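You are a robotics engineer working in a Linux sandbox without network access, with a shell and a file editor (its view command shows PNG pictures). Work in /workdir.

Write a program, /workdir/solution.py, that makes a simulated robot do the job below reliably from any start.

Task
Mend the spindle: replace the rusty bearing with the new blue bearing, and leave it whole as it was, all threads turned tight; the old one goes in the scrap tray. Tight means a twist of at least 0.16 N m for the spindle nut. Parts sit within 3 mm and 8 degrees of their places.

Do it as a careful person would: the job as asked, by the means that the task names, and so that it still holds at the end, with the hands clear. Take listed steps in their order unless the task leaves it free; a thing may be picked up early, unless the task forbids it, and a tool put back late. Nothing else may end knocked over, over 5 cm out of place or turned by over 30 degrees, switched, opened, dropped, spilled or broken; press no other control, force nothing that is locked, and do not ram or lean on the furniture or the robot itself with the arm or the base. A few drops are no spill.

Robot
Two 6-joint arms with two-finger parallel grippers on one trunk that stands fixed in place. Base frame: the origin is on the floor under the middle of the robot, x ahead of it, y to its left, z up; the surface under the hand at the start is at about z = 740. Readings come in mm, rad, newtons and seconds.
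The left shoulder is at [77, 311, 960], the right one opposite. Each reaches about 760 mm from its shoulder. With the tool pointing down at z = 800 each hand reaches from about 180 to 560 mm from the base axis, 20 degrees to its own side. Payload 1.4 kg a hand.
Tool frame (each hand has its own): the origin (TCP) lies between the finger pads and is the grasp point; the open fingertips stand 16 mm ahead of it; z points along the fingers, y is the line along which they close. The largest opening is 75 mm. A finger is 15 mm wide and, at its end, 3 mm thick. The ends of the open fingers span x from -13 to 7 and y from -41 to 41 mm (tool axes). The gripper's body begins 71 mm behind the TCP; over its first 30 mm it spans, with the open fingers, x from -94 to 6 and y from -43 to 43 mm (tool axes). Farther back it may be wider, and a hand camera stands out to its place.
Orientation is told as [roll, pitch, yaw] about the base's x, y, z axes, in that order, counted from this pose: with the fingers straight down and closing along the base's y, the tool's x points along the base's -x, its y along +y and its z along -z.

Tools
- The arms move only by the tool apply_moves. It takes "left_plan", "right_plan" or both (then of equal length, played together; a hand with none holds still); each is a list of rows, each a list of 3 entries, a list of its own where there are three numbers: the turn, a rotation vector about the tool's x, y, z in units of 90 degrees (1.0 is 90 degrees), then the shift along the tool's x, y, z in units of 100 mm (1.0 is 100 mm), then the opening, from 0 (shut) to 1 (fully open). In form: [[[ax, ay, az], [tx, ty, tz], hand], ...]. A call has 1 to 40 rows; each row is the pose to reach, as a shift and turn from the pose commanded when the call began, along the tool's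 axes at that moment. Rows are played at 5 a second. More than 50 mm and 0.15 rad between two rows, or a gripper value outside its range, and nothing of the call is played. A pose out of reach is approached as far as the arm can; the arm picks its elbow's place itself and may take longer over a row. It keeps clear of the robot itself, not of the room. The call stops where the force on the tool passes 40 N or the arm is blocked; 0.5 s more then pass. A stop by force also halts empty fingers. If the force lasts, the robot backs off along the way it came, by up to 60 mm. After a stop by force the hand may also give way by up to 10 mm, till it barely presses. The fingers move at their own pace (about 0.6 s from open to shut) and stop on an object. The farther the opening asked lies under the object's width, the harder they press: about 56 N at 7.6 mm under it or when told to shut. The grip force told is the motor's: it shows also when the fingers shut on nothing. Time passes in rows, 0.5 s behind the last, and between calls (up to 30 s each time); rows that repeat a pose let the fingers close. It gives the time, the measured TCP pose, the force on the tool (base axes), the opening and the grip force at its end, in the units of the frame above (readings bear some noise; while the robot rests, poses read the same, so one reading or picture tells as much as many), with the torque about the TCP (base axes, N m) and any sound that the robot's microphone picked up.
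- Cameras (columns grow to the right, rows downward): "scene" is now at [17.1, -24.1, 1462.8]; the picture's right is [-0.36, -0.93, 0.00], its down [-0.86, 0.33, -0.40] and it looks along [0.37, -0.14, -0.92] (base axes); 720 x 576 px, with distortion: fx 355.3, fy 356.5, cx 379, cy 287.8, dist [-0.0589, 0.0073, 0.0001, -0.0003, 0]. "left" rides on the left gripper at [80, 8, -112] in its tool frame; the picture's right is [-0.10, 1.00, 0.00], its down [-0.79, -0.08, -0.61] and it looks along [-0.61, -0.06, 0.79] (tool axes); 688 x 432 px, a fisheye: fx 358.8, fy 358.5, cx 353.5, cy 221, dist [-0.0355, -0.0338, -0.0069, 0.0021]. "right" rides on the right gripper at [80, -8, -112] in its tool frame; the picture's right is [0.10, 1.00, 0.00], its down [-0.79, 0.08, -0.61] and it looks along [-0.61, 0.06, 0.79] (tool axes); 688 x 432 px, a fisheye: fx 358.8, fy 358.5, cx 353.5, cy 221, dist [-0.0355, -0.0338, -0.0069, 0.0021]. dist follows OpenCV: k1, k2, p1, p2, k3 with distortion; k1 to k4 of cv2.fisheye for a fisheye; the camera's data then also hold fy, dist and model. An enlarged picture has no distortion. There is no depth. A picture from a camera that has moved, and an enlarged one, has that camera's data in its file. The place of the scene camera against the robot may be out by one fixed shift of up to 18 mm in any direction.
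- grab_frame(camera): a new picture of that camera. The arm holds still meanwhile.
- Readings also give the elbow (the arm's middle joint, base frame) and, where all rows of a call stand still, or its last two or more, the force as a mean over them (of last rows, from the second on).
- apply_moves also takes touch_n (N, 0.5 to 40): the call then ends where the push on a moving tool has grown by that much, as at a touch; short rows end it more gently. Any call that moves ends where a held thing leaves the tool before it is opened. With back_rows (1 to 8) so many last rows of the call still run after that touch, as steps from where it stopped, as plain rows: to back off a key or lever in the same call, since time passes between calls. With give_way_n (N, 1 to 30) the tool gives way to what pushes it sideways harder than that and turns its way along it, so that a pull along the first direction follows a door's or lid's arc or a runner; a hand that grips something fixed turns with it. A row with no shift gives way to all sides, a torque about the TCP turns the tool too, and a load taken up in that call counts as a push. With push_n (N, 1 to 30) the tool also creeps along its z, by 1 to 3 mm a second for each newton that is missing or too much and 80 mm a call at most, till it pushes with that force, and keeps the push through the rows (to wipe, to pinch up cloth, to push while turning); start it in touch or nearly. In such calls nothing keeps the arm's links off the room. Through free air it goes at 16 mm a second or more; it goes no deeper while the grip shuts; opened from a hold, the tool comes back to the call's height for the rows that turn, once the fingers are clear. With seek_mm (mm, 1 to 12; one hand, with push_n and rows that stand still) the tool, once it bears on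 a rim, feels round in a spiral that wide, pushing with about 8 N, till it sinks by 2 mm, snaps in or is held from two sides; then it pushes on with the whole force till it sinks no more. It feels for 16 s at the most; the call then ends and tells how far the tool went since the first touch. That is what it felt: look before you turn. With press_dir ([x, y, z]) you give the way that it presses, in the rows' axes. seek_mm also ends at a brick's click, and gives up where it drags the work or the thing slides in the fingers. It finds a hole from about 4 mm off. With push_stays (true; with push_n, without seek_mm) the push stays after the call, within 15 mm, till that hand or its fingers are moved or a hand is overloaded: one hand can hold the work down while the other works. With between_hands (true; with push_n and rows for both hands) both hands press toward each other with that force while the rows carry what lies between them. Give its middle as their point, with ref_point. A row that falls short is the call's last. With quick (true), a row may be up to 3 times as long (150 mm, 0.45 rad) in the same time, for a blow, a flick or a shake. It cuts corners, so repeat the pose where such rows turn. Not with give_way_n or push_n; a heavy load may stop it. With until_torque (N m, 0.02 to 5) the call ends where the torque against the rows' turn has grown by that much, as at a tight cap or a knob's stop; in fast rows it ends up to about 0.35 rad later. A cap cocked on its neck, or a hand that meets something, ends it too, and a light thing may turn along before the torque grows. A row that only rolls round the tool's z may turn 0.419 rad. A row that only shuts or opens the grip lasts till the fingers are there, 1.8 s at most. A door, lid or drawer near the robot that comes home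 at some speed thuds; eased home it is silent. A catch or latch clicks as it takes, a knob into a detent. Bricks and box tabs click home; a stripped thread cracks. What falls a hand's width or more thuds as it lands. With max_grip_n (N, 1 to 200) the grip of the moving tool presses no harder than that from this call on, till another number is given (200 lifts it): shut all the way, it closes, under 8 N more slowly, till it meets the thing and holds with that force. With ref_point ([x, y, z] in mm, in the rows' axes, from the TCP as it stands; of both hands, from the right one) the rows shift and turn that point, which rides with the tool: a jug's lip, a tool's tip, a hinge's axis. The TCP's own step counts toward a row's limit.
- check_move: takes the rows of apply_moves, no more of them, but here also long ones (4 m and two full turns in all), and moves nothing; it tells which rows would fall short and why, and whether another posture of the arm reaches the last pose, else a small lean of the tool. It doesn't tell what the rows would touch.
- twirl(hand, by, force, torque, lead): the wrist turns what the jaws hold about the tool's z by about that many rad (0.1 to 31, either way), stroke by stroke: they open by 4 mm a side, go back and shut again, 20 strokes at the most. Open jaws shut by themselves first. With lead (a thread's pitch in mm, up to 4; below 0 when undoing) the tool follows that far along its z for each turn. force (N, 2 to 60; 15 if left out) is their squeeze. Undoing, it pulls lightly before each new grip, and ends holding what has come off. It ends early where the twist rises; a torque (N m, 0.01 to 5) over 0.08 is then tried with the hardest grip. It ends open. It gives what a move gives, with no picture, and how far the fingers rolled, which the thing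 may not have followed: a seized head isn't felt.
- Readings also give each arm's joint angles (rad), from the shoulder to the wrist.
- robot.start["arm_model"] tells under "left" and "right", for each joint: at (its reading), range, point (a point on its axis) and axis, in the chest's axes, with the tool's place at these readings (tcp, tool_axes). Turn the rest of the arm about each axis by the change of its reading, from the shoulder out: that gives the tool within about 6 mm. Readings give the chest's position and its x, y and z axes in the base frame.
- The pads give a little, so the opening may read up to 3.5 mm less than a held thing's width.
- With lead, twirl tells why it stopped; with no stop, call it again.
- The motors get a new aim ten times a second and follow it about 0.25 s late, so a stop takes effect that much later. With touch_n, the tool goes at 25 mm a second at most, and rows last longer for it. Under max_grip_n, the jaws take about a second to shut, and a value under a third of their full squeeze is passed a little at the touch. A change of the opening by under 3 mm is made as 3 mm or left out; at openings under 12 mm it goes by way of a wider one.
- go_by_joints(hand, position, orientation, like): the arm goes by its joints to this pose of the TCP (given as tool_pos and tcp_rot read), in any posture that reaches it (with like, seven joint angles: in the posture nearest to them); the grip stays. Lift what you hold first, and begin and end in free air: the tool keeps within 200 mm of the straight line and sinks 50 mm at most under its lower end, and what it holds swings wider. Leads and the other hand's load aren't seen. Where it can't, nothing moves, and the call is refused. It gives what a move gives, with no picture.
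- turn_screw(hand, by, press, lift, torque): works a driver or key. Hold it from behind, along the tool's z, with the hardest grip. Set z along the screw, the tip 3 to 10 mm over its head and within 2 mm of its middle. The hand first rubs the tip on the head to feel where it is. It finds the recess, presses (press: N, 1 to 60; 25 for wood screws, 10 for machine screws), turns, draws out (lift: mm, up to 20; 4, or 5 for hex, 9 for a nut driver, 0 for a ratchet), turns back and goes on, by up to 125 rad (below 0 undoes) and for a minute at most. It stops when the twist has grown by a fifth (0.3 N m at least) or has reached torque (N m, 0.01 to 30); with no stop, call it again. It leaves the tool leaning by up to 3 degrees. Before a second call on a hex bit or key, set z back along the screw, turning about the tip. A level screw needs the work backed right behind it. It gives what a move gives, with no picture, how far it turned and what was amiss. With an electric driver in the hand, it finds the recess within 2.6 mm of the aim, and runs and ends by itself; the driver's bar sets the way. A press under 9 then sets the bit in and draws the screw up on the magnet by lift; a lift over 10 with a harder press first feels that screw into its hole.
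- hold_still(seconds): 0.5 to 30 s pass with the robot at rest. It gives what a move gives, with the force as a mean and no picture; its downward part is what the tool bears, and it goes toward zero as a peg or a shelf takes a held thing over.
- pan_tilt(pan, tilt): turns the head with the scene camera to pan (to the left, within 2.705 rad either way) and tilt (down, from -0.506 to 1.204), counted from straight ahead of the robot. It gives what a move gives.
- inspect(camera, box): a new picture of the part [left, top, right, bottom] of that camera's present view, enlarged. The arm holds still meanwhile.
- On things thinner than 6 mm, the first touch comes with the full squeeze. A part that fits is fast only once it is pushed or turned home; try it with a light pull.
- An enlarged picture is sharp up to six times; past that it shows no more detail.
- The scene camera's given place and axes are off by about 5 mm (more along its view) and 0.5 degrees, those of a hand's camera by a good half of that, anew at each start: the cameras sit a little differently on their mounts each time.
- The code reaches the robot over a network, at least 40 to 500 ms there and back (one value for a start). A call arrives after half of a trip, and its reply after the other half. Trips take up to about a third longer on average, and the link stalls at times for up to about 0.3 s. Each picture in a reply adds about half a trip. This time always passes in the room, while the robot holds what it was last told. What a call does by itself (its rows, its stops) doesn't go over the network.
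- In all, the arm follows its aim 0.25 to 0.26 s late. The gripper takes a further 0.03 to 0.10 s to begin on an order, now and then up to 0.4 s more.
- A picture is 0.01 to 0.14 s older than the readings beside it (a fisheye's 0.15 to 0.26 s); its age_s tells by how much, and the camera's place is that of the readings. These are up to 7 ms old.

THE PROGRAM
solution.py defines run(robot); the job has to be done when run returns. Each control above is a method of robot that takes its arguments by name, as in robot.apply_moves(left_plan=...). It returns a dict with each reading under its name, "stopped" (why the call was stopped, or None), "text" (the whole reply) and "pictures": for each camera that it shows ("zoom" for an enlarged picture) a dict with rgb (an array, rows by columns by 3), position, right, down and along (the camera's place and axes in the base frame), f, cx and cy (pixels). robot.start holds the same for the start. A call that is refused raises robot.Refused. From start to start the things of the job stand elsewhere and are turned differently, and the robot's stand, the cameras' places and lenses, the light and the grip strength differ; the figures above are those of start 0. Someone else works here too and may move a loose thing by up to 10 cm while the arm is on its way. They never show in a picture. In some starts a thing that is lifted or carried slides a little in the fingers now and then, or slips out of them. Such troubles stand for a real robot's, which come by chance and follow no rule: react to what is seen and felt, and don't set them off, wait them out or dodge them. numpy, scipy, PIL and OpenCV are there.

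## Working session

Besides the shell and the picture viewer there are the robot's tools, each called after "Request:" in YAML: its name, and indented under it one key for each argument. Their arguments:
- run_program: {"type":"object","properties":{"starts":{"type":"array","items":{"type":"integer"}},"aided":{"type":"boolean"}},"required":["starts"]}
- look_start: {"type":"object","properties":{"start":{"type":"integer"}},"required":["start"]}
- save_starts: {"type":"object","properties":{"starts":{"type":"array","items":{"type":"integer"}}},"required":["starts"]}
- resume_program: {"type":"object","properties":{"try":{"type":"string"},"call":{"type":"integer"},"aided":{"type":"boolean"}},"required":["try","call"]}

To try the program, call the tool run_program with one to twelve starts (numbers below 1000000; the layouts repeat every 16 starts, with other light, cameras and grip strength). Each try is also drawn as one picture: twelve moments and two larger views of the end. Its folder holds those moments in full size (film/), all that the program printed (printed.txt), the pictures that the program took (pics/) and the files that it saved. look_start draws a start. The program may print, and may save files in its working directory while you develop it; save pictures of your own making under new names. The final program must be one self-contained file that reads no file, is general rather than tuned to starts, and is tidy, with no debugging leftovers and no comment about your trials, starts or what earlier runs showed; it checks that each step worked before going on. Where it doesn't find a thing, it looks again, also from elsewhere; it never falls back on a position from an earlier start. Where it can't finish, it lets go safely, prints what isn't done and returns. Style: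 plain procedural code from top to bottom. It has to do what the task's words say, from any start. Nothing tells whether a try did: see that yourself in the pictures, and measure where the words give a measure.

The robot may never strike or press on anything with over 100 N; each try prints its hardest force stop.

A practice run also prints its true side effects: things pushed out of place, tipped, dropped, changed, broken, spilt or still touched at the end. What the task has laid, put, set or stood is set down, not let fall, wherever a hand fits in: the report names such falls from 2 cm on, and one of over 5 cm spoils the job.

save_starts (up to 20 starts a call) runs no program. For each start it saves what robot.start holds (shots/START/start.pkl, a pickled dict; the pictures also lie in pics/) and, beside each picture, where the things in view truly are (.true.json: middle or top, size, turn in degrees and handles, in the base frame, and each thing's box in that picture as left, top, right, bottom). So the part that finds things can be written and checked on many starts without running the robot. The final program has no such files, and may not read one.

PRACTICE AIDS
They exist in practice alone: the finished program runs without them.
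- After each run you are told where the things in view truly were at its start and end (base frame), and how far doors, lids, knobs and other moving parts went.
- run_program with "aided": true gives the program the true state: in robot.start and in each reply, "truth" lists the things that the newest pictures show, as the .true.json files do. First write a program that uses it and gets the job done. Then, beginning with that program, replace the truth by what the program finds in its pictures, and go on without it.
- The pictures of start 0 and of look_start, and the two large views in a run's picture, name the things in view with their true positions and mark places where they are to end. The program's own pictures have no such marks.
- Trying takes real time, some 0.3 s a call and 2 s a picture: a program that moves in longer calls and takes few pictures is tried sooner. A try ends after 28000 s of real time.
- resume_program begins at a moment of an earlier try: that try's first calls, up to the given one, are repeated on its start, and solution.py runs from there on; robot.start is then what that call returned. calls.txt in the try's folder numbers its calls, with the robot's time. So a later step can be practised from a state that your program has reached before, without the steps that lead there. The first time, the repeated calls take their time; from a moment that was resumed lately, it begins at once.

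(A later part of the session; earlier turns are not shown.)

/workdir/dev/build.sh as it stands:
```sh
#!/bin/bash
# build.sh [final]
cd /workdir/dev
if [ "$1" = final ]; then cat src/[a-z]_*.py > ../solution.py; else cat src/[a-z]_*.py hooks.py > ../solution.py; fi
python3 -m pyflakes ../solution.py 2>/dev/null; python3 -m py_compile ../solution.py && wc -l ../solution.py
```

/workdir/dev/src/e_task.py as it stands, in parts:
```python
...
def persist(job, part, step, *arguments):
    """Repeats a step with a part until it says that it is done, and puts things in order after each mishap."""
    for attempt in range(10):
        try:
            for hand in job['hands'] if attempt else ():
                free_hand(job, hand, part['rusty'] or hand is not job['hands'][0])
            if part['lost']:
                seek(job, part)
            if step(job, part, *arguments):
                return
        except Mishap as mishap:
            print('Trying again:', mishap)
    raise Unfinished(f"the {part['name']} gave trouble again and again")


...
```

```bash
cd /workdir/dev; cat src/b_arm.py; cat hooks.py; cat hooks_resume.py
```

```text
# ---------------------------------------------------------------- the arms

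JOINTS = [0, 1, 3, 4, 5, 6]
MOVING_MARGINS = np.array([0.04, 0.04, 0.55, 0.1, 0.04, 0.04])
BENCH_MARGINS = np.array([0.12, 0.12, 0.68, 0.17, 0.12, 0.12])
SHAFT_MARGINS = np.array([0.12, 0.12, 0.82, 0.2, 0.12, 0.12])
FRICTION = np.array([4, 11.5, 8.5, 5.5, 7.5, 6.5]) / 1000
SHAKE = np.outer([0, 2, -2, 1.7, -1.7, 1.4, -1.4, 1.1, -1.1, 0.8, -0.8, 0], FRICTION * (1, 1, -1, -1, 1, 1))
WIDEST = 75.0
GRIP_N = 40


def arm_chain(start, side):
    model = start['arm_model'][side]
    chest = rigid(np.array(start['chest axes']).T, start['chest position'])
    axes = np.array(model['axis'])[JOINTS] @ chest[:3, :3].T
    tool = rigid(Rotation.from_matrix(np.array(model['tool_axes']).T).as_matrix(), model['tcp'])
    return {'points': apply(chest, np.array(model['point'])[JOINTS]), 'axes': axes / norm(axes, axis=1)[:, None],
            'at': np.array(model['at'])[JOINTS], 'range': np.array(model['range'])[JOINTS].T, 'tool': chest @ tool}


def forward(chain, joints):
    """The tool's pose, and how its turn and shift change with each joint."""
    pose, points, axes = np.eye(4), [], []
    rotations = turn(chain['axes'] * (joints - chain['at'])[:, None])
    for point, axis, rotation in zip(chain['points'], chain['axes'], rotations):
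        points.append(pose[:3, :3] @ point + pose[:3, 3])
        axes.append(pose[:3, :3] @ axis)
        pose = pose @ rigid(rotation, point - rotation @ point)
    pose = pose @ chain['tool']
    return pose, np.hstack([axes, np.cross(axes, pose[:3, 3] - points)]).T


def inverse(chain, goal, joints, limits=(-9, 9)):
    """The joints that give a pose, and how far they fall short.  At the limits, the tool keeps its place and leans."""
    weight = np.array([50, 50, 50, 1, 1, 1.0])
    for _ in range(40):
        pose, slope = forward(chain, joints)
        gap, slope = difference(goal, pose) * weight, slope * weight[:, None]
        beyond = joints - np.clip(joints, *limits)
        stiffness = 1e7 * (beyond != 0)
        change = np.linalg.solve(slope.T @ slope + np.diag(stiffness + 1 + 0.3 * norm(gap) ** 2),
                                 slope.T @ gap - stiffness * beyond)
        joints = joints + change
        if norm(change) < 2e-4:
            break
    return joints, norm(gap)


def new_hand(robot, side):
    """A hand's state.  error: six offsets of the joints and a shift, from the readings to the true pose, with their
    covariance doubt; sag: how far the joints rest from their aim; mount: the camera's pose and held: the held part's
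    pose, both in the tool's frame."""
    hand = {'side': side, 'chain': arm_chain(robot.start, side), 'opening': 1.0, 'part': None, 'held': None,
            'mount': None, 'calibrated': False, 'parked': False, 'sag': np.zeros(6), 'error': np.zeros(9),
            'doubt': np.diag([0.01, 0.01, 0.01, 0.02, 0.03, 0.04, 10, 10, 10]) ** 2}
    note(hand, robot.start)
    hand['aim'] = hand['read']
    return hand


def note(hand, reply):
    side = hand['side']
    read = rigid(Rotation.from_euler('xyz', reply[side + '_tcp_rot']).as_matrix() @ DOWN, reply[side + '_tool_pos'])
    joints = inverse(hand['chain'], read, np.array(reply[side + '_joint angles'])[JOINTS])[0]
    hand.update(read=read, joints=joints, width=reply[side + '_gripper_width'], twist=reply[side + '_wrist_torque'][2])


def true_pose(hand, joints):
    return rigid(shift=hand['error'][6:]) @ forward(hand['chain'], joints + hand['error'][:6])[0]


def where(hand):
    return true_pose(hand, hand['joints'])


def load_pose(hand):
    return where(hand) @ hand['held']


def joints_for(hand, pose, joints, margins=MOVING_MARGINS):
    offsets, shift = hand['error'][:6], hand['error'][6:]
    limits = hand['chain']['range'] + offsets + np.outer((1, -1), margins)
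    joints, short = inverse(hand['chain'], rigid(shift=-shift) @ pose, joints + offsets, limits)
    return joints - offsets, short


def reachable(hand, poses, margins=BENCH_MARGINS):
    joints = hand['chain']['at']
    for pose in poses:
        joints, short = joints_for(hand, pose, joints, margins)
        if short > 0.2:
            return False
    return True


def shoulder(hand):
    return hand['chain']['points'][0]


def outward(hand, point):
    """The heading from the hand's shoulder to a point."""
    x, y = (point - shoulder(hand))[:2]
    return np.degrees(np.arctan2(y, x))


def learn(hand, pose):
    """Corrects the hand's error by a seen pose of the tool (a Kalman step)."""
    slope = np.hstack([forward(hand['chain'], hand['joints'] + hand['error'][:6])[1], np.eye(6)[:, 3:]])
    doubt = hand['doubt'] + np.diag([0.0015] * 6 + [0.5] * 3) ** 2
    gain = doubt @ slope.T @ inv(slope @ doubt @ slope.T + np.diag([0.002] * 3 + [0.2] * 3) ** 2)
    hand['error'] = hand['error'] + gain @ difference(pose, where(hand))
    hand['doubt'] = doubt - gain @ slope @ doubt


def send(robot, hand, aims, openings, **options):
    """Plays one call of rows.  Tells whether it was stopped, and notices a part that has left the fingers."""
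    rows = []
    for aim, opening in zip(aims, openings):
        change = inv(hand['aim']) @ aim
        spin = Rotation.from_matrix(change[:3, :3]).as_rotvec() / (np.pi / 2)
        rows.append([spin.tolist(), (change[:3, 3] / 100).tolist(), float(opening)])
    reply = robot.apply_moves(**{hand['side'] + '_plan': rows}, **options)
    note(hand, reply)
    hand['aim'] = hand['read'] if reply['stopped'] else aims[-1]
    part = hand['part']
    if part and (hand['width'] < 2 * part['radius'] - 8 or 'left the tool' in (reply['stopped'] or '')):
        part.update(pose=load_pose(hand), lost=True)
        hand['part'] = None
        raise Mishap(f"the {part['name']} slipped out of the fingers")
    return bool(reply['stopped'])


def play(robot, hand, poses, shake=False, **options):
    """Leads the tool through true poses, each joint aimed ahead by its friction and sag.  A fading shake at the end
    frees the joints of their friction.  Tells whether it was stopped."""
    chain, joints = hand['chain'], hand['joints']
    lead = np.clip(inverse(chain, hand['aim'], joints)[0] - joints - hand['sag'], -FRICTION, FRICTION)
    targets = []
    for pose in poses:
        before, joints = joints, joints_for(hand, pose, joints)[0]
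        lead = np.clip(lead + 8 * (joints - before), -FRICTION, FRICTION)
        targets.append(joints + lead)
    if shake:
        targets[-1:] = joints + SHAKE
    aims = [hand['aim']]
    for target in targets:
        aims += line(aims[-1], forward(chain, target + hand['sag'])[0], 45)
    return any(send(robot, hand, aims[k:k + 40], [hand['opening']] * 40, **options) for k in range(1, len(aims), 40))


def follow(robot, hand, poses, shake=False):
    if play(robot, hand, poses, shake):
        raise Mishap(f"the {hand['side']} hand met something")


def move(robot, hand, goal, pace=12, shake=False):
    follow(robot, hand, line(where(hand), goal, pace), shake)


def settle(robot, hand, goal, near=1.0, pace=8):
    """Brings the tool to a pose in free air, to within about so many mm."""
    for attempt in range(9):
        move(robot, hand, goal, pace, shake=True)
        miss = norm(difference(goal, where(hand)) * (60, 60, 30, 1, 1, 0.6))
        gap = joints_for(hand, goal, hand['joints'])[0] - hand['joints']
        hand['sag'] = np.clip(hand['sag'] + (0.7 if miss > 3 else 0.35) * gap, -2.5 * FRICTION, 2.5 * FRICTION)
        if miss < near * (1 + 0.15 * attempt):
            return
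    if miss > 5:
        raise Mishap(f"the {hand['side']} hand doesn't get to its place")


def touch_down(job, hand, goal):
    """Lowers the held part through a pose of the tool, in steps that press lightly, until it is borne."""
    while underside(hand['part'], load_pose(hand)) > job['level'] - 20:
        before = where(hand)[2, 3]
        move(job['robot'], hand, raised(goal, min(before, goal[2, 3]) - 7 - goal[2, 3]), 4, shake=True)
        if before - where(hand)[2, 3] < 1.5:
            return
    raise Mishap('nothing bears the part')


def jaws(robot, hand, width, grip=GRIP_N):
    """Eases the arm where it stands, then opens or shuts the fingers."""
    before, hand['opening'] = hand['opening'], min(1.0, width / WIDEST)
    aim = forward(hand['chain'], hand['joints'] + hand['sag'])[0]
    aims = line(hand['aim'], aim, 45)
    send(robot, hand, aims + [aim] * 2, [before] * len(aims) + [hand['opening']] * 2, max_grip_n=grip)




# ======== development hooks
import pickle as _pk, functools as _ft, time as _tm, sys as _sys, traceback as _tb, builtins as _bi
np.set_printoptions(precision=1, suppress=True, linewidth=200)
_LOG = open('log.txt', 'w'); _S = dict(depth=0, n=0, clock=0, job=None, truth={}, rec=[])
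def _log(*a):
    _bi.print(f"{_S['n']:4d} {_S['clock']:6.1f}", ' ' * _S['depth'], *a, file=_LOG); _LOG.flush()
def print(*a):
    _log('PRINT', *a); _bi.print(_S['n'], *a)
def _rv(T): return np.degrees(Rotation.from_matrix(T[:3, :3]).as_rotvec())
def _rel(T):
    j = _S['job']; return T[:3, 3] - j['place'][:3, 3] if j and j['place'] is not None else T[:3, 3]
def _hs(h):
    w = where(h); e = Rotation.from_matrix(w[:3, :3] @ DOWN).as_euler('xyz', degrees=True)
    s = f"{h['side'][0]} {_rel(w)} {e} w{h['width']} tw{h['twist']}"
    if h['part']:
        f = w @ h['held']; s += f" foot {_rel(f)} tilt {tilt(f):.1f} yaw {heading(f):.1f}"
    return s
class _Robot:
    def __init__(s, r): s.r = r; s.start = r.start; s.Refused = r.Refused
    def __getattr__(s, name):
        def call(**kw):
            reply = getattr(s.r, name)(**kw); _S['n'] += 1; _S['clock'] = reply.get('clock', _S['clock']); _S['last'] = reply
            if reply.get('stopped'): _log('STOP', reply['stopped'][:110])
            for k in reply:
                if 'sound' in k or 'heard' in k: _log('SOUND', reply[k])
            for t in reply.get('truth', []):
                if 'centre' in t:
                    v = (tuple(t['centre']), t.get('yaw'), t.get('tilt'))
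                    key = (t['name'], v)
                    if key not in _S['truth']: _log('      truth', t['name'], *v)
                    _S['truth'][key] = 1
            keep = {k: v for k, v in reply.items() if k != 'truth'}; keep['pictures'] = {c: {**p, 'rgb': None} for c, p in reply.get('pictures', {}).items()}
            if not getattr(s.r, 'offline', False): _pk.dump((name, {}, {k: v for k, v in keep.items() if k != 'text' and 'chest' not in k}), _S['file']); _S['file'].flush()
            return reply
        return call
def _wrap(name, after=None, enter=True):
    f = globals()[name]
    @_ft.wraps(f)
    def g(*a, **k):
        tag = ' '.join(x['name'] if isinstance(x, dict) and 'name' in x else x['side'] if isinstance(x, dict) and 'side' in x else x if isinstance(x, str) else '' for x in a).strip()
        if enter: _log(name, tag); _S['depth'] += 1
        n = _S['n']
        try: r = f(*a, **k)
        finally: _S['depth'] -= enter
        if after: _log(name, after(r, _S['n'] - n, *a, **k))
        return r
    globals()[name] = g
for _n in 'calibrate survey seek take leave set_down lay_aside lay_in_tray line_up slide_on unscrew start_thread screw_down carry examine fasten'.split(): _wrap(_n)
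_wrap('travel', lambda r, n, job, h, goal: _hs(h), False)
_wrap('settle', lambda r, n, robot, h, goal, *a, **k: f"n{n} miss {difference(goal, where(h))[3:]} " + _hs(h), False)
_wrap('touch_down', lambda r, n, robot, h, goal: f"n{n} " + _hs(h), False)
_wrap('jaws', lambda r, n, robot, h, *a, **k: _hs(h), False)
_wrap('comes_off', lambda r, n, job, h: f"{r} " + _hs(h) + f" n{n} F{_S['last'][h['side'] + '_force']}", False)
_med0 = np.nanmedian
def _blue(*a):
    got = []
    np.nanmedian = lambda x, **k: (got.append(_med0(x, **k)), got[-1])[1]
    try: _rusty0(*a)
    finally: np.nanmedian = _med0
    return got[0]
_rusty0 = is_rusty
_wrap('is_rusty', lambda r, n, *a: f"{r} {_blue(*a):.2f}", False)
_wrap('looks_bare', lambda r, n, *a: r, False)
_wrap('plan_strokes', lambda r, n, *a: r, False)
_wrap('plan', lambda r, n, *a: f"{r[0]['side']} {_rel(r[1])} {Rotation.from_matrix(r[1][:3, :3] @ DOWN).as_euler('xyz', degrees=True)} {r[2]}", False)
_wrap('note_pose', lambda r, n, job, p, pose: f"{p['name']} {_rel(pose)} tilt {tilt(pose):.1f} yaw {heading(pose):.1f} seated {p['seated']}", False)
_wrap('recognise', lambda r, n, job, p, *a: f"{p['name']} {r[1]:.2f} " + ('' if r[0] is None else f"{_rel(r[0])} tilt {tilt(r[0]):.0f}"), False)
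_play0 = play
def play(robot, hand, poses, shake=False, **options):
    r = _play0(robot, hand, poses, shake, **options)
    who = [_sys._getframe(k).f_code.co_name for k in (1, 2, 3)]
    if set(who) & {'slide_on', 'screw_down', 'start_thread', 'unscrew'} and not set(who) & {'grip_nut', 'settle', 'leave', 'travel', 'comes_off'}: _log('play', r, _hs(hand))
    return r
_fit0 = fit
def fit(picture, camera, body, guess, *a, **k):
    pose, share = _fit0(picture, camera, body, guess, *a, **k)
    who = _sys._getframe(1).f_code.co_name
    if who == '<genexpr>': who = _sys._getframe(3).f_code.co_name
    if who not in ('<listcomp>', 'recognise', 'find_spindle'):
        _log('  fit', who, f"{share:.2f}", 'shift', pose[:3, 3] - guess[:3, 3], 'turn', _rv(pose @ inv(guess)))
    if 'on_fit' in _S: _S['on_fit'](who, picture, camera, body, pose, share, a)
    return pose, share
_mend0 = mend
def mend(job, to_do):
    _S['job'] = job
    return _mend0(job, to_do)
_run0 = run
def run(robot):
    if not getattr(robot, 'offline', False):
        _S['file'] = open('rec.npy', 'wb'); _pk.dump({k: v for k, v in robot.start.items() if k != 'pictures'}, _S['file'])
    t = _tm.time(); c = _tm.process_time()
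    try: _run0(_Robot(robot))
    except Exception:
        _log(_tb.format_exc()); _bi.print('CRASH', _tb.format_exc()[-400:])
    _bi.print('calls', _S['n'], 'clock', _S['clock'], 'real', round(_tm.time() - t), 'cpu', round(_tm.process_time() - c))

def mend(job, to_do):
    _S['job'] = job
    *stack, new = job['parts']; pulley, nut = stack[4], stack[5]
    job['parts'].pop()
    for p in ([nut] if _ON else [nut, pulley]): p.update(seated=False, lost=True)
    for hand in job['hands']:
        move(job['robot'], hand, raised(where(hand), 60 * (where(hand)[2, 3] < 950)), 10); jaws(job['robot'], hand, 75)
    take_stock(job, stack[0])
    persist(job, pulley, bring, 'spindle')
    if _ON: persist(job, nut, fasten, pulley)
    to_do.clear()
```

```bash
cd /workdir/dev; cat src/a_vision.py
```

```text
"""Mends the spindle: takes it apart, lays the rusty bearing in the scrap tray and builds it up with the new one.

The head camera maps the bench.  The hand cameras fit models of the parts to the edges in their pictures; the fixed
spindle serves as the landmark by which the arms' soft joints are corrected.
Lengths are in mm.  Poses are 4 x 4 matrices; a thing's pose has its origin in the middle of its foot, with z up.
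"""
import itertools

import cv2
import numpy as np
from numpy.linalg import inv, norm
from scipy.spatial import ConvexHull
from scipy.spatial.transform import Rotation


class Mishap(Exception):
    """A step went wrong in a way that another try may mend."""


class OutOfReach(Mishap):
    """No hand gets at a part as it seems to lie."""


class Unfinished(Exception):
    """The job can't go on."""


# ---------------------------------------------------------------- poses

UP = np.array([0.0, 0.0, 1.0])
DOWN = np.diag([-1.0, 1.0, -1.0])


def rigid(rotation=np.eye(3), shift=(0, 0, 0)):
    pose = np.eye(4)
    pose[:3, :3], pose[:3, 3] = rotation, shift
    return pose


def apply(pose, points):
    return np.asarray(points, float) @ pose[:3, :3].T + pose[:3, 3]


def turn(vector):
    return Rotation.from_rotvec(vector).as_matrix()


def about(pivot, vector, shift=(0, 0, 0)):
    """The motion that turns about a pivot and then shifts."""
    rotation = turn(vector)
    return rigid(rotation, pivot - rotation @ pivot + shift)


def spun(pose, pivot, degrees, rise=0.0):
    return about(pivot, UP * np.radians(degrees), UP * rise) @ pose


def raised(pose, height):
    return rigid(shift=UP * height) @ pose


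def facing(point, yaw, lean, tool_point=(0, 0, 0)):
    """The tool pose, fingers down and leaning forward, that brings a point of the tool to a point in the room."""
    rotation = Rotation.from_euler('xyz', [0, -lean, yaw], degrees=True).as_matrix() @ DOWN
    return rigid(rotation, point - rotation @ tool_point)


def heading(pose):
    return np.degrees(np.arctan2(-pose[0, 1], pose[1, 1]))


def leaning(tool):
    return np.degrees(np.arctan2(-tool[2, 0], -tool[2, 2]))


def tilt(pose):
    return np.degrees(np.arccos(np.clip(pose[2, 2], -1, 1)))


def wrapped(degrees, period=360):
    return (degrees + period / 2) % period - period / 2


def apart(a, b):
    return norm(a[:2] - b[:2])


def difference(goal, pose):
    return np.append(Rotation.from_matrix(goal[:3, :3] @ pose[:3, :3].T).as_rotvec(), goal[:3, 3] - pose[:3, 3])


def line(start, goal, pace):
    gap = difference(goal, start)
    count = int(np.ceil(max(1, norm(gap[3:]) / pace, norm(gap[:3]) / 0.135)))
    return [about(start[:3, 3], gap[:3] * k / count, gap[3:] * k / count) @ start for k in range(1, count + 1)]


def arc(start, pivot, degrees, rise=0.0):
    count = int(np.ceil(max(1, abs(degrees) / 6.5)))
    return [spun(start, pivot, degrees * k / count, rise * k / count) for k in range(1, count + 1)]


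# ---------------------------------------------------------------- models of the things

def shape(faces=(), rings=(), lines=(), hulls=()):
    """Turned faces (x, y, r0, z0, r1, z1), ring edges (x, y, r, z), straight edges, and the planes of convex blocks."""
    return {'faces': list(faces), 'rings': list(rings), 'lines': list(lines), 'hulls': list(hulls)}


def joined(*shapes):
    return {key: [item for one in shapes for item in one[key]] for key in shapes[0]}


def lathe(profile, rings, z=0.0, x=0.0, y=0.0):
    faces = [(x, y, a[0], a[1] + z, b[0], b[1] + z) for a, b in zip(profile, profile[1:])]
    return shape(faces, [(x, y, r, height + z) for r, height in rings])


def loop(points):
    return [(points[k - 1], points[k]) for k in range(len(points))]


def two_flats(radius, half_width, z):
    angle = np.linspace(-1, 1, 5) * np.arcsin(half_width / radius)
    angle = np.append(angle, angle + np.pi)
    return np.column_stack([radius * np.cos(angle), radius * np.sin(angle), z + 0 * angle])


def box(xs, ys, zs):
    return np.array([(x, y, z) for x in xs for y in ys for z in zs], float)


def cylinder(radius, height):
    return np.array([(r * np.cos(a), r * np.sin(a), z)
                     for r in (radius, radius / 2) for a in np.arange(16) * np.pi / 8 for z in (0, height)])


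def slab(x, y, low, top, rounding):
    """A flat box, without the edges at its rounded corners."""
    lines = []
    for a, b in loop(np.array([(-x, -y), (x, -y), (x, y), (-x, y)])):
        inset = rounding * (b - a) / norm(b - a)
        lines += [((*(a + inset), z), (*(b - inset), z)) for z in (low, top)]
    inside = box((0.05 - x, x - 0.05), (0.05 - y, y - 0.05), (low + 0.05, top - 0.05))
    return shape(lines=lines, hulls=[ConvexHull(inside).equations])


def stand_shape():
    """The plate with its bolts and the bare shaft."""
    plate = slab(41.45, 59.8, 0.4, 11.2, 2.5)
    bolts = [lathe([(5.05, 12), (5.05, 15.6), (0, 15.6)], [(5.05, 12), (4.85, 15.6)], 0, x, y)
             for x in (-30, 30) for y in (-48, 48)]
    steps = [(22.95, 12), (22.95, 23.5), (18.93, 23.5), (18.93, 32.4), (13, 32.4), (13, 41.7), (9.9, 41.7),
             (9.9, 88.35), (8.9, 89.4), (0, 89.4)]
    column = lathe(steps, [steps[k] for k in (0, 1, 2, 3, 5, 7, 8)])
    low, top = two_flats(8.35, 6.3, 89.4), two_flats(8.35, 6.3, 110.9)
    key = shape(lines=loop(top) + [(low[k], top[k]) for k in (0, 4, 5, 9)],
                hulls=[ConvexHull(np.vstack([low, top]) * (0.99, 0.99, 0.9995)).equations])
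    thread = lathe([(5.9, 110.9), (5.9, 122.5), (4.95, SHAFT_TOP), (0, SHAFT_TOP)], [(4.95, SHAFT_TOP)])
    return joined(plate, *bolts, column, key, thread)


def bearing_shape(z=0.0):
    return lathe([(11, 12), (11, 0), (21, 0), (21, 11.2), (20.6, 12), (11, 12)],
                 [(21, 0.8), (21, 11.2), (17.7, 12), (12.85, 12), (11, 12), (11, 0), (17.7, 0), (12.85, 0)], z)


def spacer_shape(z=0.0):
    return lathe([(11, 24), (11, 0), (14, 0), (14, 23.6), (13.6, 24), (11, 24)],
                 [(14, 0.4), (14, 23.6), (11, 24), (11, 0)], z)


def housing_shape(z=0.0):
    profile = [(21.3, 50), (21.3, 0.35), (26.95, 0.35), (26.95, 54.1), (26.2, 55.1), (17.6, 55.1), (17.6, 50)]
    return lathe(profile + profile[:1], [(26.85, 0.35), (26.95, 54.1), (26.2, 55.1), (17.6, 55.1), (21.3, 0.35)], z)


def pulley_shape(z=0.0):
    wheel = lathe([(0, 0), (13, 0), (13, HUB), (25, HUB), (25, 8.9), (19, 12), (19, 18), (25, 21), (25, 23), (0, 23)],
                  [(13, 0), (25, HUB), (25, 8.9), (25, 21), (25, 23)], z)
    return joined(wheel, shape(lines=loop(two_flats(8.9, 6.8, z)) + loop(two_flats(8.9, 6.8, z + 23))))


def nut_shape(z=0.0):
    return lathe([(6.3, 13), (6.3, 0.2), (15.9, 0.2), (15.9, 12.8), (15, 13), (6.3, 13)],
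                 [(15.9, 0.2), (15.9, 12.8), (6.3, 13), (6.3, 0.2)], z)


def finger_edges(width):
    ends = [((-10.2, -0.2, 8), (-43.4, 1.8, -29)), ((5, 0.3, 16), (-2, 0.3, 16)), ((6, 0.3, 16), (6, 2, 16)),
            ((7, 3.2, 12), (7, 7.6, -12.4)), ((7, 7.6, -12.4), (7.3, 21.9, -47))]
    return shape(lines=[(np.array(edge) + (0, width / 2, 0)) * (1, side, 1) for edge in ends for side in (-1, 1)])


def gripper_blocks(width):
    """The corners of convex blocks that enclose the fingers, the gripper's body and its camera."""
    cuts = [box((-front, 8), (0, thickness), [z])
            for front, thickness, z in ((6, 3.5, 16.5), (30, 8.5, -12), (52, 17, -33), (95, 26, -50), (95, 30, -63))]
    fingers = [(np.vstack(ends) + (0, width / 2, 0)) * (1, side, 1) for ends in zip(cuts, cuts[1:]) for side in (-1, 1)]
    return fingers + [box((-95, 9), (-70, 70), (-63, -100)), box((9, 110), (-30, 30), (-92, -135))]


def gripper_shape(width):
    return shape(hulls=[ConvexHull(corners).equations for corners in gripper_blocks(width)[:-1]])


def gripper_points(width):
    """Points spread through the gripper's blocks, for checks of clearance."""
    points = []
    for corners in gripper_blocks(width):
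        cube = corners[np.lexsort(corners.T)].reshape(2, 2, 2, 3)
        for axis in range(3):
            ends = np.take(cube, 0, axis), np.take(cube, 1, axis)
            cube = np.linspace(*ends, int(norm(ends[1] - ends[0], axis=-1).max() / 11) + 2, axis=axis)
        points.append(cube.reshape(-1, 3))
    return np.vstack(points)


SHAFT_TOP = 124.3
PITCH = 1.75
HUB = 6.9
PLAYS = (11, 7, 4)
STAND = stand_shape()
STAND_BLOCKS = [box((-42, 42), (-60, 60), (0, 11.2)), cylinder(23, 33), cylinder(10, 111), cylinder(6, SHAFT_TOP)]
TRAY = slab(75, 55, 0.5, 25.5, 9)
TRAY_FLOOR = 4.0
TRAY_BLOCKS = ([box((-75, 75), (-55, 55), (0, TRAY_FLOOR))]
               + [box((71 * side, 75 * side), (-55, 55), (0, 26)) for side in (-1, 1)]
               + [box((-75, 75), (51 * side, 55 * side), (0, 26)) for side in (-1, 1)])


def new_part(name, make, radius, height, seat, tips):
    """A part's state.  seat: the height of its foot on the shaft; tips: how high over its foot the fingertips hold it;
    play: the room that the open fingers leave it on either side; reversible: whether its two ends are alike."""
    return {'name': name, 'make': make, 'body': make(), 'radius': radius, 'height': height, 'seat': seat, 'tips': tips,
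            'block': cylinder(radius, height), 'reversible': name not in ('housing', 'pulley'), 'play': PLAYS[0],
            'pose': None, 'seated': False, 'lost': False, 'laid aside': False, 'rusty': False, 'failed grips': []}


def spindle_parts():
    """The parts from the bottom up."""
    return [new_part('lower bearing', bearing_shape, 21, 12, 42, 2), new_part('spacer', spacer_shape, 14, 24, 54, 5),
            new_part('upper bearing', bearing_shape, 21, 12, 78, 2), new_part('housing', housing_shape, 27, 55, 40, 27),
            new_part('pulley', pulley_shape, 25, 23, 90, 6.3), new_part('nut', nut_shape, 16, 14, 114, 2)]


def middle(part):
    return apply(part['pose'], UP * part['height'] / 2)


def underside(part, pose):
    return apply(pose, part['block'])[:, 2].min()


# ---------------------------------------------------------------- fitting models to pictures

def camera_pose(picture):
    u, _, v = np.linalg.svd(np.array([picture['right'], picture['down'], picture['along']]).T)
    return rigid(u @ v, picture['position'])


def pixels(picture, points):
    """Where points given in the camera's axes show in its picture."""
    x, y, z = points[..., 0], points[..., 1], points[..., 2]
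    k = picture.get('dist')
    if picture.get('model') == 'fisheye':
        radius = np.hypot(x, y) + 1e-9
        angle = np.minimum(np.arctan2(radius, z), 1.35)
        scale = angle * np.polyval([k[3], k[2], k[1], k[0], 1], angle ** 2) / radius
    else:
        scale = 1 / np.maximum(z, 1.0)
        if k is not None:
            scale = scale * np.polyval([k[1], k[0], 1], (x * x + y * y) * scale ** 2)
    return np.stack([picture['f'] * x * scale + picture['cx'],
                     picture.get('fy', picture['f']) * y * scale + picture['cy']], -1)


def colours(picture, camera, points):
    """The picture's colours at a grid of points in the room; NaN where they lie outside it."""
    uv = pixels(picture, apply(inv(camera), points)).astype(np.float32)
    image = cv2.GaussianBlur(picture['rgb'].astype(np.float32), (0, 0), 0.7) + 4
    return cv2.remap(image, uv[..., 0], uv[..., 1], cv2.INTER_LINEAR, borderValue=[np.nan] * 3)


def hidden(points, eye, body):
    """Which points the body hides from the eye, all in the body's axes."""
    ray = eye - points
    near = 0.6 / norm(ray, axis=1)[:, None]
    hit = np.zeros(len(points), bool)
    with np.errstate(divide='ignore', invalid='ignore'):
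        if body['faces']:
            x, y, r0, z0, r1, z1 = np.array(body['faces'], float).T
            px, py, pz = points[:, :1] - x, points[:, 1:2] - y, points[:, 2:] - z0
            dx, dy, dz = ray[:, :1], ray[:, 1:2], ray[:, 2:]
            flat = z0 == z1
            t = -pz / dz
            r = np.hypot(px + t * dx, py + t * dy)
            hit |= (flat & (t > near) & (t < 1) & ((r - r0) * (r - r1) < 0)).any(1)
            slope = np.where(flat, 0, (r1 - r0) / (z1 - z0))
            r, dr = r0 + slope * pz, slope * dz
            a, b, c = dx * dx + dy * dy - dr * dr, px * dx + py * dy - r * dr, px * px + py * py - r * r
            root = np.sqrt(b * b - a * c - 1e-3 * np.abs(a))
            for t in ((-b - root) / a, (-b + root) / a):
                along = (pz + t * dz) / (z1 - z0)
                hit |= (~flat & (t > near) & (t < 1) & (along > 0) & (along < 1)).any(1)
        for planes in body['hulls']:
            rate = ray @ planes[:, :3].T
            t = -(points @ planes[:, :3].T + planes[:, 3]) / rate
            enter = np.maximum(np.where(rate < 0, t, -np.inf).max(1), near[:, 0])
            hit |= enter < np.minimum(np.where(rate >= 0, t, np.inf).min(1), 1)
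    return hit


def in_sight(points, screens, camera=np.eye(4)):
    """Which points no screen (a body and its pose) hides from a camera."""
    seen = np.ones(len(points), bool)
    for body, pose in screens:
        back = inv(pose)
        seen &= ~hidden(apply(back, points), apply(back, camera[:3, 3]), body)
    return seen


def edge_points(body, eye, spacing):
    """Points on the body's edges and outlines, with the edges' directions."""
    points, tangents = [], []
    for x, y, r, z in body['rings']:
        angle = np.linspace(0, 2 * np.pi, max(12, int(2 * np.pi * r / spacing)), endpoint=False)
        cos, sin = np.cos(angle), np.sin(angle)
        points.append(np.stack([x + r * cos, y + r * sin, z + 0 * cos], 1))
        tangents.append(np.stack([-sin, cos, 0 * cos], 1))
    lines = list(body['lines'])
    for x, y, r0, z0, r1, z1 in body['faces']:
        away = np.hypot(eye[0] - x, eye[1] - y)
        if r0 == r1 and z1 - z0 > 3 and away > r0:
            for side in (-1, 1):
                angle = np.arctan2(eye[1] - y, eye[0] - x) + side * np.arccos(r0 / away)
                u, v = x + r0 * np.cos(angle), y + r0 * np.sin(angle)
                lines.append(((u, v, z0), (u, v, z1)))
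    for a, b in np.array(lines, float):
        count = max(2, int(norm(b - a) / spacing))
        points.append(a + (np.arange(count)[:, None] + 0.5) / count * (b - a))
        tangents.append(np.tile((b - a) / norm(b - a), (count, 1)))
    return np.vstack(points), np.vstack(tangents)


def visible_edges(picture, body, pose, screens, step):
    """The body's edge points that show, some pixels apart, in the camera's axes, with their pixels and normals."""
    spacing = step * max(norm(pose[:3, 3]), 80) / picture['f']
    points, tangents = edge_points(body, inv(pose)[:3, 3], spacing)
    points, tangents = apply(pose, points), tangents @ pose[:3, :3].T
    uv = pixels(picture, points)
    height, width = picture['rgb'].shape[:2]
    keep = (uv > 3).all(1) & (uv < (width - 4, height - 4)).all(1) & (points[:, 2] > 10)
    keep[keep] = in_sight(points[keep], [(body, pose), *screens])
    points, tangents, uv = points[keep], tangents[keep], uv[keep]
    along = pixels(picture, points + 0.1 * tangents) - uv
    along /= norm(along, axis=1)[:, None] + 1e-12
    return points, uv, along[:, ::-1] * (1, -1)


def gradients(picture, blur):
    """The colour gradient's tensor (xx, xy, yy) at every pixel."""
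    store = picture.setdefault('gradients', {})
    if blur not in store:
        image = cv2.GaussianBlur(picture['rgb'].astype(np.float32), (0, 0), blur)
        level = cv2.GaussianBlur(image.mean(2), (0, 0), 8)[..., None] + 0.3 * image.mean()
        gx, gy = (cv2.Sobel(image, cv2.CV_32F, *order, scale=blur / 8) / level for order in ((1, 0), (0, 1)))
        store[blur] = np.dstack([(gx * gx).mean(2), (gx * gy).mean(2), (gy * gy).mean(2)])
    return store[blur]


def edge_strength(picture, blur, uv, normals):
    """How sharply the picture changes across, and not along, each edge at the pixels uv (points by trials)."""
    uv = uv.astype(np.float32)
    xx, xy, yy = np.moveaxis(cv2.remap(gradients(picture, blur), uv[..., 0], uv[..., 1], cv2.INTER_LINEAR), -1, 0)
    nx, ny = normals[:, :1], normals[:, 1:]
    across = xx * nx * nx + 2 * xy * nx * ny + yy * ny * ny
    return np.sqrt(np.maximum(across - 3 * (xx + yy - across), 0))


def search(picture, body, pose, screens, reach):
    """The best shifts of the body's outline within so many pixels, as poses."""
    points, uv, normals = visible_edges(picture, body, pose, screens, 14)
    if len(points) < 12:
        return []
    steps = np.arange(-reach, reach + 1, max(2, reach / 40))
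    grid = np.stack(np.meshgrid(steps, steps), -1).reshape(-1, 2)
    strength = edge_strength(picture, 2.5, uv[:, None] + grid, normals)
    score = (strength / (strength + 0.03)).mean(0).reshape(len(steps), -1).astype(np.float32)
    peaks = np.flatnonzero(score >= cv2.dilate(score, np.ones((5, 5))))
    scale = points[:, 2].mean() / picture['f']
    return [rigid(shift=(*shift * scale, 0)) @ pose for shift in grid[peaks[np.argsort(-score.ravel()[peaks])[:3]]]]


def refine(picture, body, pose, prior, pivot, axes, spread, screens):
    """Draws the body's edges onto the picture's.  The pose may leave the prior by a turn about the pivot and a shift,
    both along the given axes, with the given spread.  Gives the pose and the share of edge points that were found."""
    for window in (14, 9, 6, 4, 3, 2, 2):
        points, uv, normals = visible_edges(picture, body, pose, screens, 7)
        if len(points) < 12:
            return pose, 0.0
        offsets = np.arange(-2 * window, 2 * window + 0.1, max(0.5, window / 8))
        trials = uv[:, None] + offsets[:, None] * normals[:, None]
        strength = edge_strength(picture, 2.5 if window > 6 else 1.2, trials, normals)
        before, here, after = strength[:, :-2], strength[:, 1:-1], strength[:, 2:]
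        peak = (here > before) & (here >= after)
        between = np.where(peak, 0.5 * (after - before) / np.maximum(2 * here - before - after, 1e-9), 0)
        found = offsets[1:-1] + (offsets[1] - offsets[0]) * between
        worth = peak * here ** 2 / (here ** 2 + 0.025 ** 2)
        motion = pose @ inv(prior)
        centre = apply(motion, pivot)
        state = np.append(Rotation.from_matrix(motion[:3, :3]).as_rotvec() @ axes, (centre - pivot) @ axes)
        motions = [np.cross(axis, points - centre) for axis in axes.T] + list(axes.T)
        slope = np.stack([((pixels(picture, points + 1e-4 * one) - uv) * normals).sum(1) * 1e4 for one in motions], 1)
        change, rows = np.zeros(6), np.arange(len(points))
        for _ in range(6):
            miss = found - (slope @ change)[:, None]
            match = worth / (1 + (miss / (0.6 * window)) ** 2) ** 2
            best = match.argmax(1)
            weight = match[rows, best] / (1.5 * window) ** 2
            change = np.linalg.solve(slope.T @ (weight[:, None] * slope) + np.diag(spread ** -2.0),
                                     slope.T @ (weight * found[rows, best]) - state / spread ** 2)
        pose = about(centre, axes @ change[:3], axes @ change[3:]) @ pose
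    return pose, (worth * np.exp(-(miss / 2.0) ** 2)).max(1).sum() / max(len(points), 60)


def fit(picture, camera, body, guess, spread, screens=(), reach=0, pivot=None):
    """The body's pose near a guess, and how well it shows (0 to 1).  The camera, the guess, the screens, the pivot and
    the spread of turn and shift are all given in one frame."""
    eye = inv(camera)
    prior, screens = eye @ guess, [(screen, eye @ pose) for screen, pose in screens]
    pivot = apply(eye, guess[:3, 3] if pivot is None else pivot)
    starts = [prior] + (search(picture, body, prior, screens, reach) if reach else [])
    pose, share = best_fit(refine(picture, body, start, prior, pivot, eye[:3, :3], np.array(spread), screens)
                           for start in starts)
    return camera @ pose, share


def best_fit(fits):
    return max(fits, key=lambda result: result[1], default=(None, 0.0))
```

```bash
cd /workdir/dev; sed -i 's/for attempt in range(10):/for attempt in range(16):/' src/e_task.py; grep -n "attempt in range" src/*.py; ls ../runs | tail -30; sed -n '1,$p' ../runs/040_start123/log.txt | awk '$1>=360 && $1<=400' | cut -c1-190 | head -70
```

```text
src/b_arm.py:163:    for attempt in range(9):
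src/e_task.py:438:    for attempt in range(16):
038_start111
039_start112
039_start113
039_start114
039_start115
039_start116
039_start117
039_start121
039_start123
039_start125
039_start127
039_start130
039_start132
040_start123
040_start131
040_start132
040_start136
040_start137
040_start139
040_start142
040_start146
040_start148
040_start153
040_start155
040_start91
041_start153
042_start153
043_start123
044_start123
045_start123
 360 1082.7          truth belt pulley (523.0, 400.0, 752.0) 87.0 180
 360 1082.7    jaws l [-13.1 149.2  17.8] [  0.1 -24.9  13.4] w47.7 tw-0.03
 360 1082.7   slide_on left
 361 1087.5          truth belt pulley (519.0, 400.0, 817.0) 87.0 179
 361 1087.5    travel l [-16.7 148.7  83.8] [  0.1 -24.1  13.4] w47.7 tw0.01 foot [-12.4 149.8  58.8] tilt 0.8 yaw -2.4
 362 1087.5      fit check_hold 0.58 shift [-0.3  0.2  0.4] turn [-0.1  0.2  0.6]
 363 1093.6          truth belt pulley (526.0, 250.0, 888.0) 90.0 179
 363 1093.6    travel l [ -8.3  -2.9 154.8] [ -0.2 -24.4  16.6] w47.7 tw-0.03 foot [ -3.6  -1.4 129.6] tilt 0.7 yaw 0.1
 363 1093.6    line_up left
 364 1096.6           truth belt pulley (529.0, 249.0, 887.0) 90.0 180
 365 1099.6           truth belt pulley (528.0, 250.0, 887.0) 90.0 180
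 366 1102.6     settle n3 miss [ 1.1 -0.   2.2] l [ -6.1  -1.5 154.2] [ -0.3 -24.6  17. ] w47.7 tw-0.01 foot [ -1.3  -0.  129.1] tilt 0.5 yaw 0.4
 367 1102.6       fit check_hold 0.65 shift [-0.1 -0.   0.1] turn [-0.1 -0.  -0.2]
 367 1102.6       fit sight 0.72 shift [0.4 0.5 0. ] turn [0.2 0.2 0.2]
 368 1106.0           truth belt pulley (528.0, 250.0, 888.0) 91.0 179
 369 1109.0           truth belt pulley (530.0, 250.0, 889.0) 91.0 180
 369 1109.0     settle n2 miss [ 0.2 -0.2  0.6] l [ -5.3  -1.3 155.9] [ -0.2 -24.9  16.9] w47.7 tw0.05 foot [ -0.2   0.3 130.7] tilt 0.2 yaw 0.7
 370 1112.6          truth belt pulley (531.0, 249.0, 878.0) 90.0 180
 370 1112.6    play False l [ -4.3  -2.6 144.4] [ -0.5 -25.3  16.6] w47.7 tw0.0 foot [  1.   -1.1 119.2] tilt 0.3 yaw 0.2
 371 1116.2          truth belt pulley (531.0, 249.0, 864.0) 90.0 180
 371 1116.2    play False l [ -4.   -2.4 131. ] [ -0.4 -25.1  16.5] w47.7 tw0.02 foot [  1.2  -0.9 105.8] tilt 0.1 yaw 0.2
 372 1119.8          truth belt pulley (533.0, 249.0, 863.0) 90.0 179
 372 1119.8    play False l [ -2.6  -1.3 128.5] [ -0.7 -26.   16.5] w47.7 tw0.02 foot [  3.    0.2 103.4] tilt 1.0 yaw 0.0
 373 1123.4    play False l [ -2.6  -1.7 128.5] [ -0.6 -26.   16.4] w47.7 tw-0.07 foot [  3.   -0.2 103.4] tilt 0.9 yaw -0.0
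 373 1123.4    line_up left
 374 1126.5           truth belt pulley (531.0, 249.0, 868.0) 90.0 180
 374 1126.5     settle n1 miss [-0.3  0.3  1.8] l [ -4.9  -1.8 134.8] [ -0.4 -25.1  16.4] w47.7 tw0.02 foot [  0.3  -0.3 109.6] tilt 0.1 yaw 0.0
 375 1126.5       fit check_hold 0.67 shift [ 0.2 -0.  -0.3] turn [ 0.1  0.1 -0. ]
 375 1126.5       fit sight 0.73 shift [-0.1  0.4  0.1] turn [0.1 0.1 0.1]
 376 1130.1           truth belt pulley (531.0, 250.0, 869.0) 91.0 180
 376 1130.1     settle n1 miss [-0.7  0.5  0.4] l [ -4.3  -2.  136. ] [ -0.4 -25.2  16.8] w47.7 tw-0.01 foot [  0.7  -0.5 111. ] tilt 0.1 yaw 0.5
 377 1133.7          truth belt pulley (530.0, 250.0, 860.0) 90.0 180
 377 1133.7    play False l [ -5.8  -1.  125.8] [ -0.4 -25.4  16.8] w47.7 tw-0.02 foot [ -0.7   0.5 100.8] tilt 0.2 yaw 0.4
 378 1137.3          truth belt pulley (530.0, 250.0, 848.0) 91.0 180
 378 1137.3    play False l [ -5.8  -1.4 114.9] [ -0.4 -25.2  16.9] w47.7 tw0.04 foot [-0.9  0.1 89.9] tilt 0.1 yaw 0.5
 379 1140.4          truth belt pulley (530.0, 250.0, 847.0) 91.0 180
 379 1140.4    play False l [ -5.2  -0.7 112.9] [ -0.4 -25.6  17. ] w47.7 tw0.06 foot [-0.1  0.8 87.9] tilt 0.4 yaw 0.6
 379 1140.4    leave left
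 380 1141.8     jaws l [ -5.2  -1.3 113.2] [ -0.4 -25.6  16.9] w71.7 tw0.0
 382 1145.2       fit sight 0.70 shift [-0.3  0.4 -0.1] turn [0.1 0.2 0.1]
 382 1145.2       fit look_at 0.73 shift [-0.  -0.4  0.2] turn [-0.   0.3  0. ]
 382 1145.2     note_pose pulley [-0.1  0.4 88.1] tilt 0.1 yaw 0.6 seated True
 382 1145.2  fasten nut
 382 1145.2   carry nut spindle
 382 1145.2    plan left [-102.5   72.8   17.8] [  0.  -25.    4.9] spindle
 383 1150.6    travel l [-102.5   72.8   80.3] [ -0.  -24.7   4.8] w71.7 tw-0.01
 384 1152.2    jaws l [-102.4   72.9   80.2] [ -0.  -24.7   4.8] w53.9 tw0.04
 385 1152.2    recognise nut 0.79 [-98.3  75.   -1.2] tilt 1
 385 1152.2    note_pose nut [-98.3  75.   -1.2] tilt 0.5 yaw -0.0 seated False
 385 1152.2    plan left [-102.6   74.6   18.2] [  0.  -25.    5.2] spindle
 385 1152.2    take left nut
 386 1157.4     travel l [-102.1   74.4   79.8] [ -0.1 -24.9   5.2] w53.9 tw0.05
 388 1164.6     settle n2 miss [-0.  -0.2  1. ] l [-102.5   74.8   25.2] [  0.1 -25.    4.8] w53.9 tw0.0
 389 1164.6       fit look_at 0.80 shift [-0.1 -1.2  0.4] turn [ 0.2 -0.4  0. ]
 389 1164.6     note_pose nut [-98.3  73.8  -0.8] tilt 0.9 yaw 0.0 seated False
 390 1167.9     settle n1 miss [-0.2 -0.8  0. ] l [-102.5   74.3   18.6] [ -0.  -25.    5.2] w53.9 tw0.03
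 391 1169.7           truth spindle nut (432.0, 325.0, 747.0) -160.0 0
 391 1169.7     jaws l [-102.5   74.2   18.6] [ -0.  -25.    5.2] w30.4 tw0.0
 391 1169.7    start_thread left
 392 1174.4           truth spindle nut (427.0, 324.0, 809.0) -160.0 1
 392 1174.4     travel l [-106.6   72.8   81. ] [ -0.2 -24.2   5.2] w30.4 tw-0.01 foot [-102.8   73.1   61.6] tilt 0.2 yaw -0.1
 393 1174.4       fit check_hold 0.73 shift [-0.1  0.  -0.1] turn [ 0.   0.1 -0.1]
 394 1180.1           truth spindle nut (528.0, 249.0, 878.0) -95.0 2
 394 1180.1     travel l [ -3.4  -3.9 150.7] [  0.5 -23.8  69.9] w30.4 tw0.03 foot [ -2.3  -0.2 131.3] tilt 0.6 yaw 65.0
 394 1180.1     line_up left
 395 1183.1            truth spindle nut (529.0, 250.0, 876.0) -96.0 2
 395 1183.1      settle n1 miss [1.3 0.8 1.4] l [ -2.6  -4.5 149.3] [  0.3 -24.2  70.1] w30.4 tw0.02 foot [ -1.4  -0.7 129.9] tilt 0.2 yaw 65.1
 396 1183.1        fit check_hold 0.80 shift [0.3 0.1 0.2] turn [-0.4  0.8  1.9]
 396 1183.1        fit sight 0.59 shift [ 0.8 -1.5  1.2] turn [ 0.2 -0.   0.2]
 397 1186.6            truth spindle nut (530.0, 250.0, 871.0) -96.0 0
```

```bash
cd /workdir/dev; ./build.sh; (echo; echo "_ON = True"; cat hooks_resume.py) >> ../solution.py; python3 -m py_compile ../solution.py
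```

```text
1757 ../solution.py
```

Request:
resume_program:
  try: "040_start123"
  call: 382
  aided: true

```text
start 123: the program ran to its end; ended at 2537 s after 428 calls; force stops 0; side effects: none; picture: runs/046_start123/film.png
truly, at the start (base frame, mm): blue bearing middle [429.0, -46.0, 746.0], turned 80.0 degrees; spindle housing middle [530.0, 250.0, 807.0], turned -90.0 degrees; belt pulley middle [530.0, 250.0, 841.0], turned -90.0 degrees; spindle nut middle [530.0, 250.0, 861.0], turned -90.0 degrees; scrap tray top [449.0, 113.0, 744.0], turned -169.0 degrees; scrap tray middle [449.0, 113.0, 753.0], turned -169.0 degrees
truly, at the end (base frame, mm): blue bearing middle [530.0, 250.0, 824.0], turned -92.0 degrees; spindle housing middle [530.0, 250.0, 807.0], turned -92.0 degrees; belt pulley middle [530.0, 250.0, 841.0], turned 89.0 degrees; spindle nut middle [530.0, 250.0, 861.0], turned 29.0 degrees; rusty bearing middle [450.0, 111.0, 750.0], turned -109.0 degrees; scrap tray top [449.0, 113.0, 744.0], turned -169.0 degrees
119 The nut jammed above its seat.
237 Trying again: the pulley isn't where it was
243 Trying again: the pulley isn't where it was
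249 Trying again: the pulley isn't where it was
308 Trying again: the nut isn't where it was
428 The spindle is mended.
calls 428 clock 2537.4 real 2197 cpu 138
```

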